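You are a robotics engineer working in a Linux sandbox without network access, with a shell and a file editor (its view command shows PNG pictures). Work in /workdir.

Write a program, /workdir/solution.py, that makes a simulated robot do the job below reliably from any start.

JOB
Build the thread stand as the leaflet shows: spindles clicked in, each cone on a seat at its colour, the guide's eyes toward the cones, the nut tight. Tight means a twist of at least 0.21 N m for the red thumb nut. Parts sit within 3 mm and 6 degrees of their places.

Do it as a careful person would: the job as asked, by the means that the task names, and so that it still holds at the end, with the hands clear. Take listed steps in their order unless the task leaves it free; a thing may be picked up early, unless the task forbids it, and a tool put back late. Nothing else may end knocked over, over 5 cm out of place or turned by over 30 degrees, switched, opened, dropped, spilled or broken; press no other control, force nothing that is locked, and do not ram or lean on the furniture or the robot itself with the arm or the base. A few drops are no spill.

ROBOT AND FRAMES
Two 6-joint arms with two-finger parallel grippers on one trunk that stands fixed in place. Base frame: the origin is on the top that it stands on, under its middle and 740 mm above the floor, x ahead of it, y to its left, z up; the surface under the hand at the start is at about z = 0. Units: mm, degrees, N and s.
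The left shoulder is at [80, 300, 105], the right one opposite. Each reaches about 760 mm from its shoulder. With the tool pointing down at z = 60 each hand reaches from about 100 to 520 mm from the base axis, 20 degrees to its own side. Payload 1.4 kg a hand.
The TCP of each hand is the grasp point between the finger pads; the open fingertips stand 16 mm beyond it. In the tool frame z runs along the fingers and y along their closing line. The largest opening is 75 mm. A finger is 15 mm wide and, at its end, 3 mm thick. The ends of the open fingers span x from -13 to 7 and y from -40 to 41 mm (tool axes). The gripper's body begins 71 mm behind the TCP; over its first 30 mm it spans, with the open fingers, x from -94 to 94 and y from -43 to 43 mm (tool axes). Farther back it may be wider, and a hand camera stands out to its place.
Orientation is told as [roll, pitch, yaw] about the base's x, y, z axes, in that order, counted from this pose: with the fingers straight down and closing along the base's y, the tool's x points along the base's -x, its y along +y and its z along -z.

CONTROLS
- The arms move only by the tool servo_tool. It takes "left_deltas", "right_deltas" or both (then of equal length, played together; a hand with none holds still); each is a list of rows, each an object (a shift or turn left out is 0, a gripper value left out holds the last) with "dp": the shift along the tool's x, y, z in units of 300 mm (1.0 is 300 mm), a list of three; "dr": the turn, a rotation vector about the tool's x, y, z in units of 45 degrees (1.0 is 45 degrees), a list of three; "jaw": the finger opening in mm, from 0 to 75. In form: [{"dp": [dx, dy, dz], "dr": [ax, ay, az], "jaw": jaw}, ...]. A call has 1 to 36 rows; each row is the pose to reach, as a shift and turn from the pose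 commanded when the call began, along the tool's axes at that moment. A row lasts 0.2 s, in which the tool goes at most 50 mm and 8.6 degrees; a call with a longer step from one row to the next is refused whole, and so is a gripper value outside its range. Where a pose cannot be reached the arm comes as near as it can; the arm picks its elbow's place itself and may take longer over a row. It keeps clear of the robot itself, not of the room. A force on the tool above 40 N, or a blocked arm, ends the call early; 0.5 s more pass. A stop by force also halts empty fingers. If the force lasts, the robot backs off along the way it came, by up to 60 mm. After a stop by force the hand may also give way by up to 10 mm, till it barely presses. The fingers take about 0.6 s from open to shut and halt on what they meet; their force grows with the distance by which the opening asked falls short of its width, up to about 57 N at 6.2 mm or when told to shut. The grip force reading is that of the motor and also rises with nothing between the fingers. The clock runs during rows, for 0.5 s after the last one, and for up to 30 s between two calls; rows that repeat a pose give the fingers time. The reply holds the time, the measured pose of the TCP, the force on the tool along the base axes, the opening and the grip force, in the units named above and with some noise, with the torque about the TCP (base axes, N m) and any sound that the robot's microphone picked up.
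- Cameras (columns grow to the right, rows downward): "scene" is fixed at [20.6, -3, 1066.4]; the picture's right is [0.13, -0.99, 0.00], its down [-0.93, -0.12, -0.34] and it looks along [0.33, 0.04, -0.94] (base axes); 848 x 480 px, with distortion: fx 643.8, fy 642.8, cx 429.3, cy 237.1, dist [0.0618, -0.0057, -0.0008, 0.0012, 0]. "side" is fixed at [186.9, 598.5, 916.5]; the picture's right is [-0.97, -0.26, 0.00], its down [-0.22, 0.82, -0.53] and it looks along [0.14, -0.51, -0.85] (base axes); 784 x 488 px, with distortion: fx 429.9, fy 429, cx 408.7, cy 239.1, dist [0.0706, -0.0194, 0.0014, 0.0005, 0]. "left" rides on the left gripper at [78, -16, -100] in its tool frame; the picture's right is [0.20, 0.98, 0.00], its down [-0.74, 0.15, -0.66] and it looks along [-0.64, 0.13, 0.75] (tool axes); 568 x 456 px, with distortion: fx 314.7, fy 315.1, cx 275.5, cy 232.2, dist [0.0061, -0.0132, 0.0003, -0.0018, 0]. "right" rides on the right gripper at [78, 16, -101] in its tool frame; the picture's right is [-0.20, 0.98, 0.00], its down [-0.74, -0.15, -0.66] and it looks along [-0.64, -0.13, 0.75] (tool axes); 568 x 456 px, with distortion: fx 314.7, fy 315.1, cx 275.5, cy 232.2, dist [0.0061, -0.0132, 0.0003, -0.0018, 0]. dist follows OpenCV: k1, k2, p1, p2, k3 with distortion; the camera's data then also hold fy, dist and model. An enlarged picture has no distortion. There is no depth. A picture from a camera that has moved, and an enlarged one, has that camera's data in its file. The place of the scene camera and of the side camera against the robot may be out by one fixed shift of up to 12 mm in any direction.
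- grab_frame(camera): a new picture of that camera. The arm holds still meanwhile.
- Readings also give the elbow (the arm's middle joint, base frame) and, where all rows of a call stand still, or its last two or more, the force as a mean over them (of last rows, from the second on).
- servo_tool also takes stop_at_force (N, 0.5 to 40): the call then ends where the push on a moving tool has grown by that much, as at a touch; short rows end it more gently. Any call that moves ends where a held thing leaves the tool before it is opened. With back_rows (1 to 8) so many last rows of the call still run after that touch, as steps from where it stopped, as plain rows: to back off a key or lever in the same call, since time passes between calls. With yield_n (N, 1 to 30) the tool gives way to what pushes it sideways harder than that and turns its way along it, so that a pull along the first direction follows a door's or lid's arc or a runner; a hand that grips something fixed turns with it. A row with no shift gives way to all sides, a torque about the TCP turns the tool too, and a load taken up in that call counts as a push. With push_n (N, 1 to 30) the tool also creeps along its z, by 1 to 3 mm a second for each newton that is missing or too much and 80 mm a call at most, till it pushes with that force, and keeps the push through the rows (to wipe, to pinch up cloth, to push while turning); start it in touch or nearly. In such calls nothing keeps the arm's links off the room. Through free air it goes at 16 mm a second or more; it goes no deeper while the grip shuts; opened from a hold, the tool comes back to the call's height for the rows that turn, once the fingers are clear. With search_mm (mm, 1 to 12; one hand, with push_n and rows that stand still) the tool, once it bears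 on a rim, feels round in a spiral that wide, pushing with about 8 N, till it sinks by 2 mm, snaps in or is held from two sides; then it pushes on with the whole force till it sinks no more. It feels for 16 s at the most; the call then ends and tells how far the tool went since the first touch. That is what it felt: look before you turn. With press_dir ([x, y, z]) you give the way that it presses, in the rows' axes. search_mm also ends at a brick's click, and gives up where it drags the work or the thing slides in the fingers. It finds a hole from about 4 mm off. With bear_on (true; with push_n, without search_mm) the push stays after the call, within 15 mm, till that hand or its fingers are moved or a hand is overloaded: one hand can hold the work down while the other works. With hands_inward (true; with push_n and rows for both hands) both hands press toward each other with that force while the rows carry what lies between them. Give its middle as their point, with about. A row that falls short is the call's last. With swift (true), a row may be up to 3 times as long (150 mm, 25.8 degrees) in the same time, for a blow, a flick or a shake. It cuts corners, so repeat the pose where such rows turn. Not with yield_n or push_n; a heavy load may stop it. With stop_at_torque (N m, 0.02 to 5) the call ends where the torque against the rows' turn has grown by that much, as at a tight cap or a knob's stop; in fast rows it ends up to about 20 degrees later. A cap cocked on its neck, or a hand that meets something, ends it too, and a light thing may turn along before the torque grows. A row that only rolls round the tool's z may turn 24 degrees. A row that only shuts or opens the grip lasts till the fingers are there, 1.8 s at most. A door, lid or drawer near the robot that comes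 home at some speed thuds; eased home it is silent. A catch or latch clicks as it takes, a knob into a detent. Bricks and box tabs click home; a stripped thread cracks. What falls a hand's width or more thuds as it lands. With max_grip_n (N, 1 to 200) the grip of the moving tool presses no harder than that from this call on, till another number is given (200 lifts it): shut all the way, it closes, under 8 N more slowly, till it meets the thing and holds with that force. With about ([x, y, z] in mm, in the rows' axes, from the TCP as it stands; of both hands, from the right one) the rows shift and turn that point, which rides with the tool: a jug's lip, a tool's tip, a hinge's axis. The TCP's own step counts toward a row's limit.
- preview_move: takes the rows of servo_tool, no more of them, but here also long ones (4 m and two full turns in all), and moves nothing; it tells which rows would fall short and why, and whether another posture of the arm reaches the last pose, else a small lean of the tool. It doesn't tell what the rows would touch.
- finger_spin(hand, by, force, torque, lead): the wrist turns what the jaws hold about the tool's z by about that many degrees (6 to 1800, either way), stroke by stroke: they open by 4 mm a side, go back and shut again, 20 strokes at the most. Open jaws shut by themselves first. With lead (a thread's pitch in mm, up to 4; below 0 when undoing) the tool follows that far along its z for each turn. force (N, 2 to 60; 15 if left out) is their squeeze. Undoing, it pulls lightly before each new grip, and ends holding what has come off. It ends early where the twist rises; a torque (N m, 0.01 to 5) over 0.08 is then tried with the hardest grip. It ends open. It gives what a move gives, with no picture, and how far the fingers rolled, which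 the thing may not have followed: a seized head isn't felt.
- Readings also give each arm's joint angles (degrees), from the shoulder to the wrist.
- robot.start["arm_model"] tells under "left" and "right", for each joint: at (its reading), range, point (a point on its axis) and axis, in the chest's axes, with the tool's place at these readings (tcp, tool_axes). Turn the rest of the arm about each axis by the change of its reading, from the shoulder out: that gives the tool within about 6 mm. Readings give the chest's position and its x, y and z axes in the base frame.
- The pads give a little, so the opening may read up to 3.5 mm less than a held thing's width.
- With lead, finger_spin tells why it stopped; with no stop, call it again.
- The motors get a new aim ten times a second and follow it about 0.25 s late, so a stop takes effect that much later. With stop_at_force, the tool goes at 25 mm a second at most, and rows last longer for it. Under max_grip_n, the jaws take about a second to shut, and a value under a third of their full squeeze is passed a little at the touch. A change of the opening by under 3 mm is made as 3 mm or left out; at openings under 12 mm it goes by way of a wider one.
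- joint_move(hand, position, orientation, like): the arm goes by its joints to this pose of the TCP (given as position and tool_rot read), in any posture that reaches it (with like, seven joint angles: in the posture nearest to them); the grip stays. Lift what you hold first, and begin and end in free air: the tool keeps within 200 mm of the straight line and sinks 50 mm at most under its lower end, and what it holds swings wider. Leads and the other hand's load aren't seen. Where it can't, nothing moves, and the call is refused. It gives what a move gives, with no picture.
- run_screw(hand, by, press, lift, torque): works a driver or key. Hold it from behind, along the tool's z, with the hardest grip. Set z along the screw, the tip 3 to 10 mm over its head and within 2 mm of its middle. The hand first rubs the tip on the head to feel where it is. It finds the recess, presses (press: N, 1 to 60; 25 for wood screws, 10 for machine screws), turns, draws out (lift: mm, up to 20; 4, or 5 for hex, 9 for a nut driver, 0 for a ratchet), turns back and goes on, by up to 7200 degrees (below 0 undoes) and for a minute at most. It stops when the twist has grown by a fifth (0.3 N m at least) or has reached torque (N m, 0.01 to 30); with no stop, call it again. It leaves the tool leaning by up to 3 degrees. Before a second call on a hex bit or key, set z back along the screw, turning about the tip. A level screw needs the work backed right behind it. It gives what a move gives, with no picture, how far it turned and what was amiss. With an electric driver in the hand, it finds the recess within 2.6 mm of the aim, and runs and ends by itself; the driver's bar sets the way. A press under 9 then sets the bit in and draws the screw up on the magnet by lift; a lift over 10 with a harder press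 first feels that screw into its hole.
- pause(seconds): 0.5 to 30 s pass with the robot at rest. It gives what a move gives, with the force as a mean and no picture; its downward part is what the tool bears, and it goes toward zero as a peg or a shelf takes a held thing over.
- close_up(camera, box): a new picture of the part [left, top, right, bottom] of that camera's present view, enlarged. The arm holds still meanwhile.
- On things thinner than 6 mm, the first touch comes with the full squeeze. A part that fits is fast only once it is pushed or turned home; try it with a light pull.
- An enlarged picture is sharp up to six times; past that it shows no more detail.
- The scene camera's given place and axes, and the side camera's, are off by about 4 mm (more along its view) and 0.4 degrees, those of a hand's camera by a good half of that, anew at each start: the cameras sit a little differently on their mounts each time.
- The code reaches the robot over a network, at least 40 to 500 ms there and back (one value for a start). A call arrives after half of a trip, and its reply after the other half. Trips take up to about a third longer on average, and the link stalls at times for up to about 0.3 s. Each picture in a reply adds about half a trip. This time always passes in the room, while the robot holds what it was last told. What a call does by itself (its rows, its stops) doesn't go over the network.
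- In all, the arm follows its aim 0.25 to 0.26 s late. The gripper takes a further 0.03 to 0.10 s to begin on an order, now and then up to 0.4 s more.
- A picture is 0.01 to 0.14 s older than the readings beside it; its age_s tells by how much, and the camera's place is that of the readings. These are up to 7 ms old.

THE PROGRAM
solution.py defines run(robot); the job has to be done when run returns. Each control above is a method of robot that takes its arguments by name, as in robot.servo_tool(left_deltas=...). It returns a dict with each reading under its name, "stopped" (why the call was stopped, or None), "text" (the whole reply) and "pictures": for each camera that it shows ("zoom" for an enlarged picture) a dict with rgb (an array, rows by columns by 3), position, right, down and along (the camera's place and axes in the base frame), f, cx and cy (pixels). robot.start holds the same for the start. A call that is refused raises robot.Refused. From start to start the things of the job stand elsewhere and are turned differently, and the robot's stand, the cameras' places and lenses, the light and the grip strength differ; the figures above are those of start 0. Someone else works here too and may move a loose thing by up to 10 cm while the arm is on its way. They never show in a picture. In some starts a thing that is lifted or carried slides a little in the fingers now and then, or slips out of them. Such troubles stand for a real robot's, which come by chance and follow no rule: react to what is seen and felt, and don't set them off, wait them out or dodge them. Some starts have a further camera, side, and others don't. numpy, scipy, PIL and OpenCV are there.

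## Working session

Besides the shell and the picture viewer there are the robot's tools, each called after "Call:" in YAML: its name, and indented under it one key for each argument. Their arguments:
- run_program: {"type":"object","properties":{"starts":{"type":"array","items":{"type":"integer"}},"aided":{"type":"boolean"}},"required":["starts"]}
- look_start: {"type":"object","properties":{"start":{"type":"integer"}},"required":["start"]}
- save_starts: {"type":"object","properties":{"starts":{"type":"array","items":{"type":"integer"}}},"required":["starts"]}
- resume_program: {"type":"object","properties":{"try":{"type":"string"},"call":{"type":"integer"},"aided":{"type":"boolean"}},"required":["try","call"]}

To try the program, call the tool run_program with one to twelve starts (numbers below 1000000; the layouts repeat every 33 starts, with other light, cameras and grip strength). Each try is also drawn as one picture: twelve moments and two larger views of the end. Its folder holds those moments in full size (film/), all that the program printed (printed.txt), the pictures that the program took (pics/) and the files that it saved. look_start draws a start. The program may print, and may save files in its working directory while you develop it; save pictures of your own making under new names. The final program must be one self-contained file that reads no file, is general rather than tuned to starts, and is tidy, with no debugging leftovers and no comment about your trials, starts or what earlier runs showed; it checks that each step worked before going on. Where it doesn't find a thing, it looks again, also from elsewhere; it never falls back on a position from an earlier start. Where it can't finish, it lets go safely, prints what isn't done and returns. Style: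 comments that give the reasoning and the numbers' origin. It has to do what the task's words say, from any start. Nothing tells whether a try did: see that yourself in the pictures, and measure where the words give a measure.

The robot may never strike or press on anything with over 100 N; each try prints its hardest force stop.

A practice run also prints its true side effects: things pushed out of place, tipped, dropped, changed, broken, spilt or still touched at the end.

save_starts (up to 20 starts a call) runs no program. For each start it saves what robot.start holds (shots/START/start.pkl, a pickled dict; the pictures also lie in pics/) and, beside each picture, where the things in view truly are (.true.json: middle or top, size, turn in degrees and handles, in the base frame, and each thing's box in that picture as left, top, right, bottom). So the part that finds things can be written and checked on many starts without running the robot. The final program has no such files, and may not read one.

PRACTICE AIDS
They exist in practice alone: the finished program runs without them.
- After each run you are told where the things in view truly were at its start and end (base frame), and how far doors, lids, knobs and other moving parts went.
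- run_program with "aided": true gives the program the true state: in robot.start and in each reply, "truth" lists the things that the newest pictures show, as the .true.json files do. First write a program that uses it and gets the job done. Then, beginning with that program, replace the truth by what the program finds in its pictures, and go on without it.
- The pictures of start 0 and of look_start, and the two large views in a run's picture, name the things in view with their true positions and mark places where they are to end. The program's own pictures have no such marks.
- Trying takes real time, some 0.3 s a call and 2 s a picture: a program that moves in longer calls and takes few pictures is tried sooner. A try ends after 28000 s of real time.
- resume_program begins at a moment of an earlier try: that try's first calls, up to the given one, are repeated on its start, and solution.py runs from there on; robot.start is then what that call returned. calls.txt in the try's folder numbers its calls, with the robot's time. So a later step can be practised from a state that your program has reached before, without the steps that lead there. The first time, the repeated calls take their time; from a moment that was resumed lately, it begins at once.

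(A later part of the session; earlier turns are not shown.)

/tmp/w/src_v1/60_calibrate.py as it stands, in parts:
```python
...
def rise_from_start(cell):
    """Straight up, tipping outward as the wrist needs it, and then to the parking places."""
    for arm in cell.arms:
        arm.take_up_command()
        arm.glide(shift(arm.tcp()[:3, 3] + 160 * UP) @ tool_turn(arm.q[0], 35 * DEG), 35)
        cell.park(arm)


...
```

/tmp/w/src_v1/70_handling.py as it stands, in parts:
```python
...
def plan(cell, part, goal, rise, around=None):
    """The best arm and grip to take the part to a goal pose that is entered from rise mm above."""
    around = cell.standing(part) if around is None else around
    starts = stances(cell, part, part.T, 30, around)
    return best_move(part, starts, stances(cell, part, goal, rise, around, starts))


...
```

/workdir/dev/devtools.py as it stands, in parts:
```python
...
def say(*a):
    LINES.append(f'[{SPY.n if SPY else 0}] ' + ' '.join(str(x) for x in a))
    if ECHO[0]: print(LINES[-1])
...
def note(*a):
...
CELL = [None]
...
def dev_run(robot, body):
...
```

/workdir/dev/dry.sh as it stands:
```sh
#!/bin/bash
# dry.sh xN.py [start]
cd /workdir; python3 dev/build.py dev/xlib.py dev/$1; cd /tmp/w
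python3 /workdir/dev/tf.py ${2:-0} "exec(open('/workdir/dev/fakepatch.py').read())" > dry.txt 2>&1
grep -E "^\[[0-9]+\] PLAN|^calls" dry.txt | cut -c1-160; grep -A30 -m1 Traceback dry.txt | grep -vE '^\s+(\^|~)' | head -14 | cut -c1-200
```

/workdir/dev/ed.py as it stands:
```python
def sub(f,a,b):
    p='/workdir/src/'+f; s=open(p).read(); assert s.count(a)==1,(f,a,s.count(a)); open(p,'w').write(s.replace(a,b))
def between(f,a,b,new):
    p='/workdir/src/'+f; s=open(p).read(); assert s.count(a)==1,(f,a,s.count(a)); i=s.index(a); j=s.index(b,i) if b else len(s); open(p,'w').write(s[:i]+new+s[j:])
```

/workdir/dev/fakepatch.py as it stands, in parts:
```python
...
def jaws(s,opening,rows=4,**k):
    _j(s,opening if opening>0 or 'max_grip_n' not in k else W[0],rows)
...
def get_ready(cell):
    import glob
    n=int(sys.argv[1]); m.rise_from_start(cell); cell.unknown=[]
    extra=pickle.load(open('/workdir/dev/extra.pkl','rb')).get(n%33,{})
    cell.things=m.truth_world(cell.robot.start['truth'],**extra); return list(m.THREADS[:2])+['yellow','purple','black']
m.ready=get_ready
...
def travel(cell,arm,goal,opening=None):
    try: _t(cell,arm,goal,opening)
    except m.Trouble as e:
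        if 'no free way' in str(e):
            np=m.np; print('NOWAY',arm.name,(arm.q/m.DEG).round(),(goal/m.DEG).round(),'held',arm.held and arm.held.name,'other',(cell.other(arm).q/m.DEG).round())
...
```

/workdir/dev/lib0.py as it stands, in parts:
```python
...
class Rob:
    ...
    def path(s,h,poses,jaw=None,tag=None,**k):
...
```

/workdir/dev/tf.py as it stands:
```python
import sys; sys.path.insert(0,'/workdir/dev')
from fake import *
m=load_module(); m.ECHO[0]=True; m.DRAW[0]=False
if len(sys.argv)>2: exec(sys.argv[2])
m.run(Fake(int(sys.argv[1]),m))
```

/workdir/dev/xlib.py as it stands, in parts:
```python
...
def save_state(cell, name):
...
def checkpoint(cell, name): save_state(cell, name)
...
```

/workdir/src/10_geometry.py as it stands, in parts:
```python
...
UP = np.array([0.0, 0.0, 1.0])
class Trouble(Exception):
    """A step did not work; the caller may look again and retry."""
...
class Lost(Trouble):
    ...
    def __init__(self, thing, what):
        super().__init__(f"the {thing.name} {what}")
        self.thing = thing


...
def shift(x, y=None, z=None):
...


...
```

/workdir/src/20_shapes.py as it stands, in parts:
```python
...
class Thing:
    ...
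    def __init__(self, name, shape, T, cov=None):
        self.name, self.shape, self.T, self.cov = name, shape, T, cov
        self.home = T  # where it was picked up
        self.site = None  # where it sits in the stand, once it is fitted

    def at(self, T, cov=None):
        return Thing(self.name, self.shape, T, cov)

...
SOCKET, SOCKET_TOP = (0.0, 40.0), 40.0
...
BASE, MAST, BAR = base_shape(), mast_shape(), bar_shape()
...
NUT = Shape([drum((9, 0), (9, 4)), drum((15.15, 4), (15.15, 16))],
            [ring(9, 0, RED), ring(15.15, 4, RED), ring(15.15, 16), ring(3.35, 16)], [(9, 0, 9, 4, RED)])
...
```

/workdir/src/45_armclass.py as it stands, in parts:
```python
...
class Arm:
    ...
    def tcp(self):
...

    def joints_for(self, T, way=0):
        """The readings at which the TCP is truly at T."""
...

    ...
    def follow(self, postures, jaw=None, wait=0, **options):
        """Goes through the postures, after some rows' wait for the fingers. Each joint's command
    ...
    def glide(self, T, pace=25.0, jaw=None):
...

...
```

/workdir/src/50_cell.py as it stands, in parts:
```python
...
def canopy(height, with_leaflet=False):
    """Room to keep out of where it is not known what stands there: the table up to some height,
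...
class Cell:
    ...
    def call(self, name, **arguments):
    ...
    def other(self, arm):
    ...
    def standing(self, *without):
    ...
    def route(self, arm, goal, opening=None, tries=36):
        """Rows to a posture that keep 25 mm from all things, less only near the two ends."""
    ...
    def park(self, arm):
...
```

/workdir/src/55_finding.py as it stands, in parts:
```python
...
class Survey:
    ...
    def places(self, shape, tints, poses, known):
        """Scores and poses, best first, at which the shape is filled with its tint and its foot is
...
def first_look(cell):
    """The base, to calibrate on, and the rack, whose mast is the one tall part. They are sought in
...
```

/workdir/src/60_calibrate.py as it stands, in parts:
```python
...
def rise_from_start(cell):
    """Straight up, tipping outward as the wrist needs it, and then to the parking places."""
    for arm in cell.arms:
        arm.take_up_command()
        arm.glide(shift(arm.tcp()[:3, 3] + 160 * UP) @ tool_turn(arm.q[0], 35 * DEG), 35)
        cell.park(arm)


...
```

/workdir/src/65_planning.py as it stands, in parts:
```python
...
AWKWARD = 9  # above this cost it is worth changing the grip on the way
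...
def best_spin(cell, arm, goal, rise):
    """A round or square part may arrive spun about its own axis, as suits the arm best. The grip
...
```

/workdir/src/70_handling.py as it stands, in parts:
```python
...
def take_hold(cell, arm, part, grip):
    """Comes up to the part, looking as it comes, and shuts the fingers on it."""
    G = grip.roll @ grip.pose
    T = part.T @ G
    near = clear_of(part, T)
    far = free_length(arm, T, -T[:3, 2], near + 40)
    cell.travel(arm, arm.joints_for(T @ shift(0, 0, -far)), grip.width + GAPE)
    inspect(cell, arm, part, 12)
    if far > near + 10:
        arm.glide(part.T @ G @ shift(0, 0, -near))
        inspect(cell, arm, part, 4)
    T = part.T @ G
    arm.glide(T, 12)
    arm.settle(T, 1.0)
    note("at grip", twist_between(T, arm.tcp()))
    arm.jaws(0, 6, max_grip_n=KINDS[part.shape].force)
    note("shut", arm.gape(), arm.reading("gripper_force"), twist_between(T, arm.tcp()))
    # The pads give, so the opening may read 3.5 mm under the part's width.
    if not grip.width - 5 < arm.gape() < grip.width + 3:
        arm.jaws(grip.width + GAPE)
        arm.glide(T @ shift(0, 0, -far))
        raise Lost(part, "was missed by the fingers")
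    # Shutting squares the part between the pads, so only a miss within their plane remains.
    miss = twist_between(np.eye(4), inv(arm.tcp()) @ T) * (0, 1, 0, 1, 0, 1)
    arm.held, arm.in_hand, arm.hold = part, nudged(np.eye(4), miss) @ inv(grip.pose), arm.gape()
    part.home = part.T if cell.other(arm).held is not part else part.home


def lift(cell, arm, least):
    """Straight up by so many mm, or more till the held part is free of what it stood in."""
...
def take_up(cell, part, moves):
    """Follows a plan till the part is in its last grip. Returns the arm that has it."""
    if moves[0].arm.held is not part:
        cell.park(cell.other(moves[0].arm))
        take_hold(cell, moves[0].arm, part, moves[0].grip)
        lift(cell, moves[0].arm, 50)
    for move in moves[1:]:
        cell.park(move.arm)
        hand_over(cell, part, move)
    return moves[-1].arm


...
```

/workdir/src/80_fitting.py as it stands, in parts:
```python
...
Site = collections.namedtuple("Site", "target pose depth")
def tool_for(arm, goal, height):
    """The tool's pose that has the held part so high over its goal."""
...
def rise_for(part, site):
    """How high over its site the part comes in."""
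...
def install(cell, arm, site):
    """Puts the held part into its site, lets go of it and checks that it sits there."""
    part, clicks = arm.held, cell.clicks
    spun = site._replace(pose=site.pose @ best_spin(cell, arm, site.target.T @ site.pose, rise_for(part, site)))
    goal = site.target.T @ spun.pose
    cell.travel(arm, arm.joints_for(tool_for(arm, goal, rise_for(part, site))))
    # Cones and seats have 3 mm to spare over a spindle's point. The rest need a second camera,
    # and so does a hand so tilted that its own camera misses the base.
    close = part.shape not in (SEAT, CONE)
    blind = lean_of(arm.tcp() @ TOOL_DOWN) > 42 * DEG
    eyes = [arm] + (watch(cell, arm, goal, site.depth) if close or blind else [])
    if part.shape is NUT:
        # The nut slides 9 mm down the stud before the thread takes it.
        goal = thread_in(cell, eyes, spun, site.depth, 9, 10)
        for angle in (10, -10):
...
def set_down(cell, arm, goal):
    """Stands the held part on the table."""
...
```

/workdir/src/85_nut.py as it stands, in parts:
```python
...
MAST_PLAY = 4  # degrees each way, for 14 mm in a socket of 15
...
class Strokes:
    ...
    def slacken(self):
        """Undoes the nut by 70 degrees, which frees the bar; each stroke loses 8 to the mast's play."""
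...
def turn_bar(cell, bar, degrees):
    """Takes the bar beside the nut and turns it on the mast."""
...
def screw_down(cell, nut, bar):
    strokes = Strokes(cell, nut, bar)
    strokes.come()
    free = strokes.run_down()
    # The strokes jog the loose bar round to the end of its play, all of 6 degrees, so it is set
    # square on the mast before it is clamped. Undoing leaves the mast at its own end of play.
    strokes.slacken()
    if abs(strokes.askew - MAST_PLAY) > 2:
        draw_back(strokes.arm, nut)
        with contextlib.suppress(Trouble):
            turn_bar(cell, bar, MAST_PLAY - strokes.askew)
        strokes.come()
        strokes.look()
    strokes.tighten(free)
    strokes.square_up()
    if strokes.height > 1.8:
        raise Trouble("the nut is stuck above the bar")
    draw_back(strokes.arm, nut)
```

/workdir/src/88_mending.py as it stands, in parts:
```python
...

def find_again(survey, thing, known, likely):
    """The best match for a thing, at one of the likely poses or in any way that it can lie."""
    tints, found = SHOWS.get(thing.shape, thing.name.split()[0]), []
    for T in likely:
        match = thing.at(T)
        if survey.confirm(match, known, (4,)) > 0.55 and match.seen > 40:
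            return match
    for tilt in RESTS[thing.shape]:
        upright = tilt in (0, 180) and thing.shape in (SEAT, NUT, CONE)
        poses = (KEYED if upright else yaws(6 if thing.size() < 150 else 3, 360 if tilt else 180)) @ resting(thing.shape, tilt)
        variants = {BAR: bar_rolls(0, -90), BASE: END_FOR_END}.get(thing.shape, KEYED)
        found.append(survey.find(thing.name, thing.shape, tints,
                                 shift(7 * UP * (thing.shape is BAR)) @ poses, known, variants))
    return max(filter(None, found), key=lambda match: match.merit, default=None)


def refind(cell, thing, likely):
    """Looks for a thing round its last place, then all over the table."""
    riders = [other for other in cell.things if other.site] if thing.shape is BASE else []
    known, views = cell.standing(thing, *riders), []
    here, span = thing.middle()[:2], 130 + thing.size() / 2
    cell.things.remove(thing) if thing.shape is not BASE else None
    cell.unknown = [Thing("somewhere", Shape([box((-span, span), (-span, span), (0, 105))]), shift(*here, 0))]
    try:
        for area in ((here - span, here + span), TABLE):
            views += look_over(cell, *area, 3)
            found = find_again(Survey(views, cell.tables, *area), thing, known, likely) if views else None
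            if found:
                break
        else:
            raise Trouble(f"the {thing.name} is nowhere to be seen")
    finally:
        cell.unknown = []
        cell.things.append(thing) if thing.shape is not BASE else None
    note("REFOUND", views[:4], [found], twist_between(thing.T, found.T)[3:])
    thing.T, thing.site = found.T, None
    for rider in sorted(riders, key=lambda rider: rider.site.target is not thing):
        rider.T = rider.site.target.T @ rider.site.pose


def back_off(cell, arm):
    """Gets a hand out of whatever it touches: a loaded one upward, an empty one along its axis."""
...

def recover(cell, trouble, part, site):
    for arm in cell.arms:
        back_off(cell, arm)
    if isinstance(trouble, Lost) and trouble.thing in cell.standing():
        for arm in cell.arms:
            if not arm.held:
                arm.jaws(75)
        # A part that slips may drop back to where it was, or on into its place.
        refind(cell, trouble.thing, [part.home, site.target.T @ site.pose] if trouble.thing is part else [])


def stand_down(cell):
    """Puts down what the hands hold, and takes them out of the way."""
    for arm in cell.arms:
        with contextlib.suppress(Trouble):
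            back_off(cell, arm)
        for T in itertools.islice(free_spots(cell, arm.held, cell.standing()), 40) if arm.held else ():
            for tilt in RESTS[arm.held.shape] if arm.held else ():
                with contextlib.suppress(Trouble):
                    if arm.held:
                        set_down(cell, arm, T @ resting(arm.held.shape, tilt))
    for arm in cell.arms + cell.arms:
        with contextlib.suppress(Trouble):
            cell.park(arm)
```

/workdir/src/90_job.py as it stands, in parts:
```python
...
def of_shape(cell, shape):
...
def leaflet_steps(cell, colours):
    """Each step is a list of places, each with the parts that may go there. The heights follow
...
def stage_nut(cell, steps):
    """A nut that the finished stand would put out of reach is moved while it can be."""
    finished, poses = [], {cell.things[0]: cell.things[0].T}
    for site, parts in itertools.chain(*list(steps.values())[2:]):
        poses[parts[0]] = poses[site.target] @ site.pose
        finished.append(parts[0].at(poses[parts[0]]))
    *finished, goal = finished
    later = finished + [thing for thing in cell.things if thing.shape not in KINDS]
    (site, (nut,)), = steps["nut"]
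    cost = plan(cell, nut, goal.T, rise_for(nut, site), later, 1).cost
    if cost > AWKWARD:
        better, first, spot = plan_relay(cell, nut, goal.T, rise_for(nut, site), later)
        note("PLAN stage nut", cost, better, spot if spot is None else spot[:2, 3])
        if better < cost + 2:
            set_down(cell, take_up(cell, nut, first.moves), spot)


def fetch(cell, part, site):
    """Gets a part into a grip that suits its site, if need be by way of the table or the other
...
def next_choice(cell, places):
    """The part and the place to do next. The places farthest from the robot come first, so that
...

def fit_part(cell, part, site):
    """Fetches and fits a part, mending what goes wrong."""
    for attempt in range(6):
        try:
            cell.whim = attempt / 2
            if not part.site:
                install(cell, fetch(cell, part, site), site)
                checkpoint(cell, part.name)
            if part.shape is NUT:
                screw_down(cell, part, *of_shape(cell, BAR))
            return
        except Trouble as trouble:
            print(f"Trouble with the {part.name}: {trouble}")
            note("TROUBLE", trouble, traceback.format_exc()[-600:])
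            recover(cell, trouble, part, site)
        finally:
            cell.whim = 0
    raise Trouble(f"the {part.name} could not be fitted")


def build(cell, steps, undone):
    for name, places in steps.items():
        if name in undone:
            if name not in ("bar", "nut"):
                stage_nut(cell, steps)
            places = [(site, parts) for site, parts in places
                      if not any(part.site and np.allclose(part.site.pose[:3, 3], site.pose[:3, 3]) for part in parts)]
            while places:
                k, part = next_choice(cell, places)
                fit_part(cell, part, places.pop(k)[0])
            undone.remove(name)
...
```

```bash
cd /workdir; cp -r src /tmp/w/src_030; cat > /tmp/w/e1.py <<'EOF'
import sys; sys.path.insert(0,'/workdir/dev')
from ed import *
sub('10_geometry.py','''        self.thing = thing
''','''        thing.lost = True
''')
sub('20_shapes.py','''        self.home = T  # where it was picked up
        self.site = None  # where it sits in the stand, once it is fitted
''','''        self.site = None  # where it sits in the stand, once it is fitted
        self.lost = False
        self.haunts = []  # where it was taken from and where it is bound for, as it may drop in there
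''')
sub('70_handling.py','''    part.home = part.T if cell.other(arm).held is not part else part.home
''','')
sub('70_handling.py','''        take_hold(cell, moves[0].arm, part, moves[0].grip)
        lift(''','''        take_hold(cell, moves[0].arm, part, moves[0].grip)
        part.haunts = [part.T]
        lift(''')
sub('80_fitting.py','''    goal = site.target.T @ spun.pose
    cell.travel(arm, arm.joints_for(tool_for(arm, goal, rise_for''','''    goal = site.target.T @ spun.pose
    part.haunts.append(goal)
    cell.travel(arm, arm.joints_for(tool_for(arm, goal, rise_for''')
sub('88_mending.py','''def find_again(survey, thing, known, likely):
    """The best match for a thing, at one of the likely poses or in any way that it can lie."""''','''def find_again(survey, thing, known):
    """The best match for a thing, at one of its likely poses or in any way that it can lie."""''')
sub('88_mending.py','for T in likely:','for T in (thing.T, *thing.haunts):')
sub('88_mending.py','def refind(cell, thing, likely):','def refind(cell, thing):')
sub('88_mending.py','*area), thing, known, likely)','*area), thing, known)')
sub('88_mending.py','''    thing.T, thing.site = found.T, None
''','''    if np.linalg.norm((found.T - thing.T)[:3, 3]) > 6:
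        thing.site = None
    if not thing.site:
        thing.T = found.T
''')
between('88_mending.py','def recover(','def stand_down','''def mend(cell):
    for arm in cell.arms:
        back_off(cell, arm)
    for thing in cell.things[:]:
        if thing.lost and thing in cell.standing():
            for arm in cell.arms:
                if not arm.held:
                    arm.jaws(75)
            refind(cell, thing)
        thing.lost = False


def persist(cell, step, *arguments):
    """Does a step and mends what goes wrong. Each new attempt is planned a little differently."""
    for attempt in range(9):
        cell.whim = min(attempt / 2, 2.5)
        try:
            if attempt:
                mend(cell)
            return step(cell, *arguments)
        # A fit to a picture that shows next to nothing may fail in its arithmetic.
        except (Trouble, ValueError) as trouble:
            print(f"Trouble: {trouble}.")
            note("TROUBLE", trouble, traceback.format_exc()[-600:])
            last = trouble
    raise Trouble(last)


''')
sub('60_calibrate.py','''        arm.glide(shift(arm.tcp()[:3, 3] + 160 * UP) @ tool_turn''','''        arm.glide(shift(*arm.tcp()[:2, 3], 290) @ tool_turn''')
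sub('90_job.py','''    rise_from_start(cell)
    base, rack = first_look(cell)
''','''    cell.things, cell.unknown = [], [canopy(205, True)]
    for arm in cell.arms:
        cell.park(arm)
    base, rack = first_look(cell)
''')
sub('90_job.py','''    cost = plan(cell, nut, goal.T, rise_for(nut, site), later, 1).cost
    if cost > AWKWARD:''','''    cost = plan(cell, nut, goal.T, rise_for(nut, site), later, 1).cost
    if cost > AWKWARD or nut not in cell.standing():''')
sub('90_job.py','''        if better < cost + 2:
            set_down(cell, take_up(cell, nut, first.moves), spot)
''','''        if first.moves and (better < cost + 2 or nut not in cell.standing()):
            set_down(cell, take_up(cell, nut, first.moves), spot)
    if nut not in cell.standing():
        raise Trouble("there is no place to put the nut down")
''')
between('90_job.py','def fit_part(',None,'''def fit_part(cell, part, site):
    if not part.site:
        install(cell, fetch(cell, part, site), site)
        checkpoint(cell, part.name)
    if part.shape is NUT:
        screw_down(cell, part, *of_shape(cell, BAR))


def build(cell, steps, undone):
    for name in undone[:]:
        if name not in ("bar", "nut"):
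            persist(cell, stage_nut, steps)
        while places := [(site, parts) for site, parts in steps[name] if not any(part.site is site for part in parts)]:
            cell.whim = 0
            k, part = next_choice(cell, places)
            persist(cell, fit_part, part, places[k][0])
        undone.remove(name)


def run(robot):
    cell, undone = Cell(robot), ["spindles", "seats", "cones", "mast", "bar", "nut"]
    try:
        persist(cell, rise_from_start)
        build(cell, leaflet_steps(cell, persist(cell, get_ready)), undone)
        print("The thread stand is built.")
    except Trouble as trouble:
        print(f"Giving up, as {trouble}. Not done: {', '.join(undone)}.")
    finally:
        stand_down(cell)
''')
sub('85_nut.py','''        with contextlib.suppress(Trouble):
            turn_bar(cell, bar, MAST_PLAY - strokes.askew)
''','''        turn_bar(cell, bar, MAST_PLAY - strokes.askew)
''')
EOF
python3 /tmp/w/e1.py; grep -n "\.thing\b\|\.home" src/*.py; sed -i 's/m.rise_from_start(cell); cell.unknown=\[\]/cell.unknown=[]/' dev/fakepatch.py; cat dev/off.py | head -60
```

```text
import sys; sys.path.insert(0,'/workdir/dev')
from fake import *
from montage import montage
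np.set_printoptions(precision=2,suppress=True,linewidth=170)
def build(*extra):
    src=''.join(open(f).read() for f in sorted(glob.glob('/workdir/src/*.py')))+''.join(open('/workdir/dev/'+f).read() for f in ('devtools.py',)+extra)
    p=f'/tmp/w/sol_{os.getpid()}.py'; open(p,'w').write(src); m=load_module(p); m.ECHO[0]=True; return m
def run_views(m,run,errors=None,only=None):
    """all pictures of a run as Views with calibrated cameras: {n:(view,eye,q,way)}"""
    R=Replay(run); c=m.Cell(R); c.unknown=[]
    if errors is None: errors=pickle.load(open(R.dir+'/cal.pkl','rb'))['errors']
    for a,e in zip(c.arms,errors): a.errors=e
    out={}
    for e in R.log:
        if 'refused' in e: continue
        if 'left_position' in e['reply']:
            c.reply=e['reply']; [a.update() for a in c.arms]
        if e['reply']['pictures'] and (only is None or e['n'] in only):
            name=e['args']['camera']; eye={'left':c.arms[0],'right':c.arms[1]}.get(name,name)
            T=eye.tcp()@eye.lens_mount() if name in('left','right') else c.places[name]
            v=m.View(list(R.reply(e)['pictures'].values())[0],m.Thing(name,None,T),c.blockers(eye)); v.tcps=[a.tcp() for a in c.arms]; v.reply=c.reply
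            v.rgb=list(R.reply(e)['pictures'].values())[0]['rgb']; out[e['n']]=v
    return c,out
def plane(v,O,ex,ey,xs,ys,s,step=None,gain=1):
    """picture of the plane O + x ex + y ey, with a mm grid"""
    x=np.arange(xs[0],xs[1],1/s); y=np.arange(ys[1],ys[0],-1/s); X,Y=np.meshgrid(x,y)
    P=np.array(O,float)+X[...,None]*np.array(ex)+Y[...,None]*np.array(ey); px=v.project(P).astype(np.float32)
    im=cv2.remap(np.ascontiguousarray(v.rgb[...,::-1]),px[...,0],px[...,1],cv2.INTER_CUBIC)
    if gain!=1: im=(255*(im/255.)**gain).astype(np.uint8)
    if step:
        g=im.copy()
        for a in np.arange(np.ceil(xs[0]/step)*step,xs[1],step): u=int(round((a-xs[0])*s)); cv2.line(g,(u,0),(u,len(y)),(255,255,0),1)
        for a in np.arange(np.ceil(ys[0]/step)*step,ys[1],step): u=int(round((ys[1]-a)*s)); cv2.line(g,(0,u),(len(x),u),(255,255,0),1)
        im=cv2.addWeighted(im,.75,g,.25,0)
        for a in np.arange(np.ceil(xs[0]/step/2)*step*2,xs[1],2*step): cv2.putText(im,f'{a:g}',(int((a-xs[0])*s)-5,10),0,.35,(0,0,255),1)
        for a in np.arange(np.ceil(ys[0]/step/2)*step*2,ys[1],2*step): cv2.putText(im,f'{a:g}',(0,int((ys[1]-a)*s)+4),0,.35,(0,0,255),1)
    return im
def tile(ims,cols,out='/workdir/dev/m1.png',scale=1): montage(ims,cols,out,scale)
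def side(m,v,T,xs,zs,s,step,gain=1):
    d=v.camera.T[:3,3]-T[:3,3]; ex=m.unit(np.cross(T[:3,2],d)); return plane(v,T[:3,3],ex,T[:3,2],xs,zs,s,step,gain)
def tune(m,make,p0,cases,reach=3,rounds=4,sd=2.):
    """cases: list of (views, T, cov). Fits shape parameters and poses together."""
    from scipy.optimize import least_squares
    p=np.array(p0,float); Ts=[c[1] for c in cases]; n=len(p)
    for r in range(rounds):
        data=[]; S=make(*p); dS=[make(*(p+1e-3*e)) for e in np.eye(n)]
        for k,(vs,T0,cov) in enumerate(cases):
            for v in vs:
                eye=m.apply(m.inv(Ts[k]),v.camera.T[:3,3]); rows=S.edges(eye); t=m.Thing('x',S,Ts[k])
                pts,px,nr,col=v.outline(t)
                if not len(pts): continue
                loc=m.apply(m.inv(Ts[k]),pts); sc=v.scale(pts.mean(0)); off=v.find_edges(px,nr,col,max(2,reach*sc*.55**r))
                G=[]
                for s2 in dS:
                    e2=s2.edges(eye)[:,:3]; i=np.linalg.norm(loc[:,None]-e2[None],axis=2).argmin(1); d=(e2[i]-loc)/1e-3; d[np.linalg.norm(d,axis=1)>20]=0; G.append(d)
                ok=np.isfinite(off); data.append((k,v,loc[ok],np.array(G)[:,ok],nr[ok],((px*nr).sum(1)+off)[ok],sc))
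        def res(x):
            o=[]
            for k,v,loc,G,nr,goal,sc in data:
                o.append(((v.project(m.apply(m.nudged(Ts[k],x[n+6*k:n+6*k+6]),loc+np.tensordot(x[:n],G,1)))*nr).sum(1)-goal)/(.3+.05*sc))
```

```bash
cd /workdir; cat > /tmp/w/e1.py <<'EOF'
import sys; sys.path.insert(0,'/workdir/dev')
from ed import *
sub('85_nut.py','''    strokes.slacken()
    if abs(strokes.askew - MAST_PLAY) > 2:''','''    # If that has failed twice, the mast's play has to make up for it.
    strokes.slacken()
    if abs(strokes.askew - MAST_PLAY) > 2 and cell.whim < 1:''')
EOF
python3 /tmp/w/e1.py
cat > dev/x15.py <<'EOF'
_ready = get_ready
def truth_of(cell, word):
    r = cell.call('grab_frame', camera='scene')
    for t in r.get('truth', []):
        if word in t['name']: say('   TRUTH', {k: v for k, v in t.items() if k != 'box'})
def drop(cell, part, site, how):
    arm = fetch(cell, part, site)
    if how != 'lift':
        goal = site.target.T @ site.pose; goal = goal @ best_spin(cell, arm, goal, rise_for(part, site))
        rows = cell.route(arm, arm.joints_for(tool_for(arm, goal, rise_for(part, site))))
        k = {'carry': len(rows) // 3, 'late': len(rows) * 4 // 5, 'hover': len(rows)}[how]
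        arm.follow(rows[:k])
    say('DROP', part.name, how, part.T[:3, 3])
    arm.jaws(75, 8); arm.held = None; part.lost = True
    if site.target.shape is BASE: part.haunts.append(site.target.T @ site.pose)
def body(robot):
    cell = CELL[0] = Cell(robot); DRAW[0] = False
    persist(cell, rise_from_start); cell.colours = persist(cell, ready); DRAW[0] = type(cell.robot.r).__name__ != "Fake"; save_state(cell, 'ready')
    steps = leaflet_steps(cell, cell.colours); used = []
    for k in (1, 2):
        site, parts = steps['spindles'][k]
        part = max((p for p in parts if not p.site), key=lambda p: np.linalg.norm((p.T - of_shape(cell, MAST)[0].T)[:2, 3]))
        persist(cell, fit_part, part, site)
    for name, k, how in (('seats', 0, 'lift'), ('cones', 0, 'lift'), ('nut', 0, 'carry'), ('spindles', 3, 'carry'), ('spindles', 0, 'late'), ('spindles', 4, 'lift'),
                         ('seats', 1, 'late'), ('seats', 2, 'carry'), ('cones', 1, 'late'), ('cones', 2, 'carry'), ('mast', 0, 'lift'), ('bar', 0, 'lift')):
        site, parts = steps[name][k]; cell.whim = 0
        parts = [p for p in parts if not p.site and p not in used and p in cell.things]
        if not parts: continue
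        if name in ('bar', 'nut'): site = Site(cell.things[0], shift(*SOCKET, 6.5) @ site.pose, site.depth)
        part = min(parts, key=lambda p: plan(cell, p, site.target.T @ site.pose, rise_for(p, site), longest=1).cost); used.append(part)
        try:
            drop(cell, part, site, how); save_state(cell, 'dropped'); mend(cell)
        except Exception as e:
            say('TROUBLE', e, traceback.format_exc()[-500:]); print(name, how, e)
            if part.lost and part in cell.standing(): part.lost = False; part.T = shift(-2000, 0, 0)
            stand_down(cell)
        truth_of(cell, part.name.split()[0]); save_state(cell, 'after ' + name)
def run(robot): dev_run(robot, body)
EOF
sed -i 's/^def body(robot):\n    try: _run//' dev/x15.py; sed -i '1s/.*/ready = get_ready/' dev/x15.py; dev/dry.sh x15.py 3; grep -E "TROUBLE|DROP|Trouble" /tmp/w/dry.txt | cut -c1-150 | head -30
```

```text
[6] PLAN spindle 0.82 [('right', 10, 10)]
[38] PLAN spindle 0.86 [('right', 10, 20)]
[70] PLAN seat 0.11 [('right', 25, 10)]
[161] PLAN teal cone 2.56 [('right', 40, 55)]
[254] PLAN nut 0.50 [('right', 30, 38)]
[337] PLAN spindle 0.87 [('right', 10, 20)]
[417] PLAN spindle 1.06 [('right', 10, 20)]
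[502] PLAN spindle 4.17 [('right', 10, 50)]
[584] PLAN seat 1.74 [('right', 25, 10)]
[677] PLAN seat 1.78 [('right', 25, 10)]
[775] PLAN pink cone 0.01 [('right', 40, 25)]
[864] PLAN yellow cone 0.01 [('right', 40, 25)]
[954] PLAN mast 2.31 [('right', 14, 40)]
[1050] PLAN bar 2.64 [('left', 20, 41)]
calls 1148 clock 1786 real 250 cpu 307
[160] TROUBLE the seat is nowhere to be seen Traceback (most recent call last):
  File "/workdir/solution.py", line 2639, in body
    drop(cell, part, site, how); save_state(cell, 'dropped'); mend(cell)
  File "/workdir/solution.py", line 2332, in mend
    refind(cell, thing)
  File "/workdir/solution.py", line 2300, in refind
    raise Trouble(f"the {thing.name} is nowhere to be seen")
sol.Trouble: the seat is nowhere to be seen

seats lift the seat is nowhere to be seen
[161]    truth base [ 257. -206.   20.] yaw 90.0; mast [ 485. -615.  104.] yaw -90.0; bar [ 417. -203.    6.] yaw 79.0;
[161]    TRUTH {'name': 'grey cone seat', 'centre': [186.0, -443.0, 17.0], 'size': [54.0, 51.0, 34.0], 'yaw': 93.0, 'tilt': 0, 'foot_top_z': [0.0, 34.0]}
[161]    TRUTH {'name': 'grey cone seat', 'centre': [100.0, -494.0, 17.0], 'size': [54.0, 51.0, 34.0], 'yaw': -150.0, 'tilt': 0, 'foot_top_z': [0.0, 34.0]}
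[161]    TRUTH {'name': 'grey cone seat', 'centre': [211.0, -647.0, 17.0], 'size': [54.0, 51.0, 34.0], 'yaw': 125.0, 'tilt': 0, 'foot_top_z': [0.0, 34.0]}
[80] DROP seat lift [ 337.   -449.67   53.99]
[160] TROUBLE the seat is nowhere to be seen Traceback (most recent call last):
    raise Trouble(f"the {thing.name} is nowhere to be seen")
sol.Trouble: the seat is nowhere to be seen
[169] DROP teal cone lift [321.03 323.11  36.42]
[253] TROUBLE the teal cone is nowhere to be seen Traceback (most recent call last):
    raise Trouble(f"the {thing.name} is nowhere to be seen")
sol.Trouble: the teal cone is nowhere to be seen
[265] DROP nut carry [ 443.11 -204.35  118.67]
[336] TROUBLE the nut is nowhere to be seen Traceback (most recent call last):
    raise Trouble(f"the {thing.name} is nowhere to be seen")
sol.Trouble: the nut is nowhere to be seen
[348] DROP spindle carry [ 478.02 -362.24   68.48]
[416] TROUBLE the spindle is nowhere to be seen Traceback (most recent call last):
    raise Trouble(f"the {thing.name} is nowhere to be seen")
sol.Trouble: the spindle is nowhere to be seen
[428] DROP spindle late [ 316.12 -368.22   56.87]
[501] TROUBLE the spindle is nowhere to be seen Traceback (most recent call last):
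    raise Trouble(f"the {thing.name} is nowhere to be seen")
sol.Trouble: the spindle is nowhere to be seen
[510] DROP spindle lift [ 484.49 -573.39   64.31]
[595] DROP seat late [ 302.74 -330.86  143.49]
[676] TROUBLE the seat is nowhere to be seen Traceback (most recent call last):
    raise Trouble(f"the {thing.name} is nowhere to be seen")
sol.Trouble: the seat is nowhere to be seen
[688] DROP seat carry [ 187.92 -465.31  120.96]
[774] TROUBLE the seat is nowhere to be seen Traceback (most recent call last):
    raise Trouble(f"the {thing.name} is nowhere to be seen")
sol.Trouble: the seat is nowhere to be seen
[787] DROP pink cone late [ 312.11 -239.15  120.21]
```

Call:
run_program:
  starts: [36,47]
  aided: true

```text
start 36: the program ran to its end; ended at 1411 s after 673 calls; force stops 0; side effects: none; picture: runs/031_start36/film.png
truly, at the start (base frame, mm): thread stand base middle [257.0, -206.0, 20.0], turned 90.0 degrees; grey cone seat middle [186.0, -443.0, 17.0], turned 93.0 degrees; teal thread cone middle [320.0, 325.0, 50.0], turned 137.0 degrees; grey cone seat middle [100.0, -494.0, 17.0], turned -150.0 degrees; pink thread cone middle [355.0, 57.0, 50.0], turned -98.0 degrees; grey cone seat middle [211.0, -647.0, 17.0], turned 125.0 degrees; yellow thread cone middle [148.0, 65.0, 50.0], turned 34.0 degrees; grey cone seat middle [336.0, -450.0, 17.0], turned 168.0 degrees; purple thread cone middle [331.0, 191.0, 50.0], turned -111.0 degrees; grey cone seat middle [425.0, -536.0, 17.0], turned -83.0 degrees; black thread cone middle [258.0, 109.0, 50.0], turned -23.0 degrees; square mast middle [485.0, -615.0, 104.0], turned -90.0 degrees; thread guide bar middle [417.0, -203.0, 6.0], turned 79.0 degrees; steel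 spindle middle [485.0, -405.0, 57.0], turned 90.0 degrees; steel spindle middle [485.0, -447.0, 57.0], turned 90.0 degrees; steel spindle middle [485.0, -489.0, 57.0], turned 90.0 degrees
truly, at the end (base frame, mm): thread stand base middle [257.0, -206.0, 20.0], turned 90.0 degrees; grey cone seat middle [186.0, -443.0, 17.0], turned 93.0 degrees; teal thread cone middle [317.0, 319.0, 50.0], turned 137.0 degrees; grey cone seat middle [275.0, -324.0, 35.0], turned -86.0 degrees; pink thread cone middle [315.0, -234.0, 68.0], turned -133.0 degrees; grey cone seat middle [290.0, -564.0, 17.0], turned 124.0 degrees; yellow thread cone middle [121.0, -21.0, 21.0], turned 154.0 degrees; grey cone seat middle [336.0, -448.0, 17.0], turned 168.0 degrees; purple thread cone middle [331.0, 191.0, 50.0], turned -111.0 degrees; grey cone seat middle [425.0, -536.0, 17.0], turned -83.0 degrees; black thread cone middle [258.0, 109.0, 50.0], turned -23.0 degrees; square mast middle [563.0, -682.0, 16.0], turned -144.0 degrees; thread guide bar middle [414.0, -197.0, 6.0], turned 80.0 degrees; steel spindle middle [279.0, -278.0, 55.0], turned 90.0 degrees; steel spindle middle [279.0, -206.0, 55.0], turned 120.0 degrees; steel spindle middle [477.0, -357.0, 48.0], turned 102.0 degrees
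spindles carry the spindle is nowhere to be seen
calls 673 clock 1406 real 1415 cpu 179

start 47: the program ran to its end; ended at 1350 s after 659 calls; force stops 0; side effects: none; picture: runs/031_start47/film.png
truly, at the start (base frame, mm): thread stand base middle [365.0, -210.0, 20.0], turned -91.0 degrees; grey cone seat middle [161.0, -293.0, 17.0], turned -169.0 degrees; teal thread cone middle [375.0, 312.0, 50.0], turned -56.0 degrees; grey cone seat middle [140.0, -459.0, 17.0], turned 118.0 degrees; pink thread cone middle [399.0, 99.0, 50.0], turned -62.0 degrees; grey cone seat middle [230.0, -663.0, 17.0], turned 97.0 degrees; yellow thread cone middle [203.0, -98.0, 50.0], turned -29.0 degrees; grey cone seat middle [233.0, -450.0, 17.0], turned -12.0 degrees; purple thread cone middle [396.0, 189.0, 50.0], turned 160.0 degrees; grey cone seat middle [311.0, -592.0, 17.0], turned 72.0 degrees; black thread cone middle [246.0, 166.0, 50.0], turned -153.0 degrees; square mast middle [485.0, -615.0, 104.0], turned -90.0 degrees; thread guide bar middle [531.0, 99.0, 6.0], turned -87.0 degrees; steel spindle middle [485.0, -405.0, 57.0], turned 90.0 degrees; steel spindle middle [485.0, -447.0, 57.0], turned 90.0 degrees; steel spindle middle [485.0, -489.0, 57.0], turned 90.0 degrees
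truly, at the end (base frame, mm): thread stand base middle [365.0, -210.0, 20.0], turned -91.0 degrees; grey cone seat middle [161.0, -293.0, 17.0], turned -169.0 degrees; teal thread cone middle [371.0, 312.0, 50.0], turned -56.0 degrees; grey cone seat middle [140.0, -459.0, 17.0], turned 118.0 degrees; pink thread cone middle [381.0, -67.0, 40.0], turned -24.0 degrees; grey cone seat middle [379.0, -239.0, 48.0], turned 173.0 degrees; yellow thread cone middle [220.0, -110.0, 50.0], turned -34.0 degrees; grey cone seat middle [249.0, -439.0, 17.0], turned 13.0 degrees; purple thread cone middle [396.0, 189.0, 50.0], turned 160.0 degrees; grey cone seat middle [320.0, -586.0, 17.0], turned 38.0 degrees; black thread cone middle [246.0, 166.0, 50.0], turned -153.0 degrees; square mast middle [584.0, -622.0, 16.0], turned -93.0 degrees; thread guide bar middle [531.0, 99.0, 6.0], turned -87.0 degrees; steel spindle middle [343.0, -138.0, 55.0], turned 134.0 degrees; steel spindle middle [343.0, -210.0, 55.0], turned 120.0 degrees; steel spindle middle [472.0, -367.0, 20.0], turned -158.0 degrees
spindles carry the spindle is nowhere to be seen
spindles late the spindle is nowhere to be seen
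bar lift no grip takes the bar to its place
calls 659 clock 1339 real 1366 cpu 186
```

```bash
cd /workdir; for s in 36 47; do echo == $s; grep -E "DROP|REFOUND|TROUBLE|TRUTH|candidate|heard" runs/031_start$s/notes.txt | awk '/DROP/{f=1} f' | sed -E "s/'(name|centre|size|yaw|tilt|foot_top_z)': //g" | cut -c1-190 | grep -vE "0.0, 34.0|candidate" ; done
```

```text
== 36
[171] DROP seat lift [ 337.52 -450.66   48.42]
[191] REFOUND <seat [ 338.5 -450.7    0.1] lean 0.2 yaw -0.1 sup 0.82/690> [  0.13   0.17 -50.67] ov_013.jpg
[205] DROP teal cone lift [326.91 318.49  35.05]
[230] REFOUND <teal cone [327.6 318.1   2.8] lean 0.4 yaw -4.2 sup 0.67/1302> [  1.12   0.61 -31.36] ov_016.jpg
[231]    TRUTH {'teal thread cone', [317.0, 319.0, 50.0], [51.0, 48.0, 100.0], 137.0, 0, [0.0, 100.0]}
[242] DROP nut carry [ 450.59 -208.    110.19]
[243]    | heard: thud
[258] REFOUND <nut [ 499.3 -223.4    0.3] lean 0.0 yaw -0.0 sup 0.64/298> [  51.19  -15.47 -108.45] ov_019.jpg
[268] DROP spindle carry [ 482.18 -362.59   64.18]
[348] TROUBLE the spindle is nowhere to be seen Traceback (most recent call last):
[349]    TRUTH {'steel spindle', [279.0, -278.0, 55.0], [18.0, 18.0, 96.0], 90.0, 0, [7.0, 103.0]}
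[349]    TRUTH {'steel spindle', [279.0, -206.0, 55.0], [18.0, 18.0, 96.0], 120.0, 0, [7.0, 103.0]}
[349]    TRUTH {'steel spindle', [477.0, -357.0, 48.0], [18.0, 18.0, 96.0], 102.0, 0, [0.0, 97.0]}
[357] DROP spindle late [ 318.91 -368.16   56.87]
[376] REFOUND <spindle [ 335.1 -371.8    9.6] lean 92.8 yaw 178.1 sup 0.49/431> [ 16.25  -4.07 -47.2 ] ov_024.jpg
[377]    TRUTH {'steel spindle', [279.0, -278.0, 55.0], [18.0, 18.0, 96.0], 90.0, 0, [7.0, 103.0]}
[377]    TRUTH {'steel spindle', [279.0, -206.0, 55.0], [18.0, 18.0, 96.0], 120.0, 0, [7.0, 103.0]}
[377]    TRUTH {'steel spindle', [477.0, -357.0, 48.0], [18.0, 18.0, 96.0], 102.0, 0, [0.0, 97.0]}
[385] DROP spindle lift [ 481.01 -572.07   49.68]
[461] REFOUND <spindle [ 683.8 -543.5    9.6] lean 92.8 yaw -57.2 sup 0.60/775> [200.76  29.29 -44.83] ov_027.jpg
[462]    TRUTH {'steel spindle', [279.0, -278.0, 55.0], [18.0, 18.0, 96.0], 90.0, 0, [7.0, 103.0]}
[462]    TRUTH {'steel spindle', [279.0, -206.0, 55.0], [18.0, 18.0, 96.0], 120.0, 0, [7.0, 103.0]}
[462]    TRUTH {'steel spindle', [477.0, -357.0, 48.0], [18.0, 18.0, 96.0], 102.0, 0, [0.0, 97.0]}
[470] DROP seat late [ 278.   -326.03  138.77]
[471]    | heard: thud
[491] REFOUND <seat [ 193.6 -430.2   25.2] lean 122.0 yaw 103.4 sup 0.39/189> [ -84.37 -104.16 -113.62] ov_030.jpg
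[492]    TRUTH {'grey cone seat', [275.0, -324.0, 35.0], [54.0, 51.0, 34.0], -86.0, 0, [18.0, 52.0]}
[505] DROP seat carry [ 287.94 -570.99  122.48]
[506]    | heard: thud
[524] REFOUND <seat [ 292.  -566.9    0. ] lean 0.0 yaw -0.5 sup 0.79/676> [   5.37    1.98 -122.36] ov_033.jpg
[525]    TRUTH {'grey cone seat', [275.0, -324.0, 35.0], [54.0, 51.0, 34.0], -86.0, 0, [18.0, 52.0]}
[534] DROP pink cone late [ 320.06 -236.13  121.8 ]
[535]    | heard: thud
[557] REFOUND <pink cone [ 323.3 -239.5    0. ] lean 0.0 yaw 12.2 sup 0.37/459> [   3.27   -3.1  -121.72] ov_036.jpg
[558]    TRUTH {'pink thread cone', [315.0, -234.0, 68.0], [51.0, 48.0, 100.0], -133.0, 0, [18.0, 118.0]}
[567] DROP yellow cone carry [211.72  10.58  86.55]
[594] REFOUND <yellow cone [149.1  23.4  25.4] lean 94.2 yaw 63.8 sup 0.65/730> [-62.79  14.2  -61.22] ov_039.jpg
[595]    TRUTH {'yellow thread cone', [121.0, -21.0, 21.0], [51.0, 48.0, 100.0], 154.0, 94, [-7.0, 49.0]}
[607] DROP mast lift [ 481.62 -615.93   52.56]
[628] REFOUND <mast [ 615.1 -760.     7. ] lean 90.0 yaw -55.8 sup 0.41/256> [ 133.61 -144.44  -45.62] ov_042.jpg
[629]    TRUTH {'square mast', [563.0, -682.0, 16.0], [14.0, 14.0, 193.0], -144.0, 97, [-4.0, 35.0]}
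[638] DROP bar lift [ 408.17 -201.24   38.66]
[672] REFOUND <bar [ 405.2 -197.     3.7] lean 1.0 yaw 79.4 sup 0.71/2286> [ -2.07   3.18 -34.03] ov_045.jpg
[673]    TRUTH {'thread guide bar', [414.0, -197.0, 6.0], [310.0, 46.0, 12.0], 80.0, 0, [0.0, 12.0]}
== 47
[159] DROP seat lift [ 306.89 -595.77   46.3 ]
[178] REFOUND <seat [ 312.6 -592.7    0.2] lean 0.2 yaw 0.0 sup 0.36/299> [  4.3    2.65 -47.71] ov_013.jpg
[186] DROP teal cone lift [375.74 305.86  47.68]
[206] REFOUND <teal cone [376.8 306.1   2.9] lean 0.4 yaw 8.2 sup 0.86/1453> [ -1.28   0.45 -47.62] ov_016.jpg
[207]    TRUTH {'teal thread cone', [371.0, 312.0, 50.0], [51.0, 48.0, 100.0], -56.0, 0, [0.0, 100.0]}
[217] DROP nut carry [ 492.87 -257.75   68.07]
[232] REFOUND <nut [ 492.2 -256.3    0.2] lean 0.0 yaw 0.0 sup 0.89/277> [ -0.84   0.97 -68.17] ov_019.jpg
[241] DROP spindle carry [ 465.51 -439.09   59.68]
[325] TROUBLE the spindle is nowhere to be seen Traceback (most recent call last):
[326]    TRUTH {'steel spindle', [343.0, -138.0, 55.0], [18.0, 18.0, 96.0], 134.0, 0, [7.0, 103.0]}
[326]    TRUTH {'steel spindle', [343.0, -210.0, 55.0], [18.0, 18.0, 96.0], 120.0, 0, [7.0, 103.0]}
[326]    TRUTH {'steel spindle', [470.0, -432.0, 68.0], [18.0, 18.0, 96.0], 93.0, 0, [20.0, 117.0]}
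[334] DROP spindle late [ 390.87 -115.79   66.35]
[416] TROUBLE the spindle is nowhere to be seen Traceback (most recent call last):
[417]    TRUTH {'steel spindle', [343.0, -138.0, 55.0], [18.0, 18.0, 96.0], 134.0, 0, [7.0, 103.0]}
[417]    TRUTH {'steel spindle', [343.0, -210.0, 55.0], [18.0, 18.0, 96.0], 120.0, 0, [7.0, 103.0]}
[417]    TRUTH {'steel spindle', [472.0, -367.0, 20.0], [18.0, 18.0, 96.0], -158.0, 109, [-8.0, 48.0]}
[424] DROP spindle lift [ 479.13 -578.86   49.8 ]
[439] REFOUND <spindle [ 507.  -579.3    9.6] lean 92.8 yaw -177.4 sup 0.59/250> [ 25.39   0.64 -47.28] ov_026.jpg
[440]    TRUTH {'steel spindle', [343.0, -138.0, 55.0], [18.0, 18.0, 96.0], 134.0, 0, [7.0, 103.0]}
[440]    TRUTH {'steel spindle', [343.0, -210.0, 55.0], [18.0, 18.0, 96.0], 120.0, 0, [7.0, 103.0]}
[440]    TRUTH {'steel spindle', [472.0, -367.0, 20.0], [18.0, 18.0, 96.0], -158.0, 109, [-8.0, 48.0]}
[448] DROP seat late [ 393.66 -228.3   138.45]
[449]    | heard: thud
[530] REFOUND <seat [ 318.2 -572.5   25.3] lean 122.0 yaw 38.6 sup 0.30/211> [ -74.12 -344.44 -113.65] ov_029.jpg
[531]    TRUTH {'grey cone seat', [379.0, -239.0, 48.0], [54.0, 51.0, 34.0], 173.0, 43, [11.0, 86.0]}
[539] DROP seat carry [ 247.92 -440.79  115.74]
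[540]    | heard: thud
[561] REFOUND <seat [ 248.  -443.6    0.1] lean 0.0 yaw -0.1 sup 0.86/1058> [  -0.6    -3.58 -115.66] ov_032.jpg
[562]    TRUTH {'grey cone seat', [379.0, -239.0, 48.0], [54.0, 51.0, 34.0], 173.0, 43, [11.0, 86.0]}
[571] DROP pink cone late [ 354.27 -122.94  138.3 ]
[594] REFOUND <pink cone [ 365.7 -107.7   25.4] lean 94.2 yaw -122.5 sup 0.36/342> [  11.71   15.17 -113.2 ] ov_035.jpg
[595]    TRUTH {'pink thread cone', [381.0, -67.0, 40.0], [51.0, 48.0, 100.0], -24.0, 94, [1.0, 79.0]}
[604] DROP yellow cone carry [ 221.57 -115.18   78.19]
[627] REFOUND <yellow cone [ 221.4 -114.7    0.5] lean 0.0 yaw 0.2 sup 0.77/1108> [ -0.13   0.34 -77.82] ov_038.jpg
[628]    TRUTH {'yellow thread cone', [220.0, -110.0, 50.0], [51.0, 48.0, 100.0], -34.0, 0, [0.0, 100.0]}
[637] DROP mast lift [ 478.19 -620.3    53.69]
[657] REFOUND <mast [ 671.7 -632.8    7.1] lean 90.0 yaw -142.3 sup 0.56/247> [192.33 -11.56 -47.53] ov_041.jpg
[658]    TRUTH {'square mast', [584.0, -622.0, 16.0], [14.0, 14.0, 193.0], -93.0, 98, [-4.0, 36.0]}
[658] TROUBLE no grip takes the bar to its place Traceback (most recent call last):
[659]    TRUTH {'thread guide bar', [531.0, 99.0, 6.0], [310.0, 46.0, 12.0], -87.0, 0, [0.0, 12.0]}
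```

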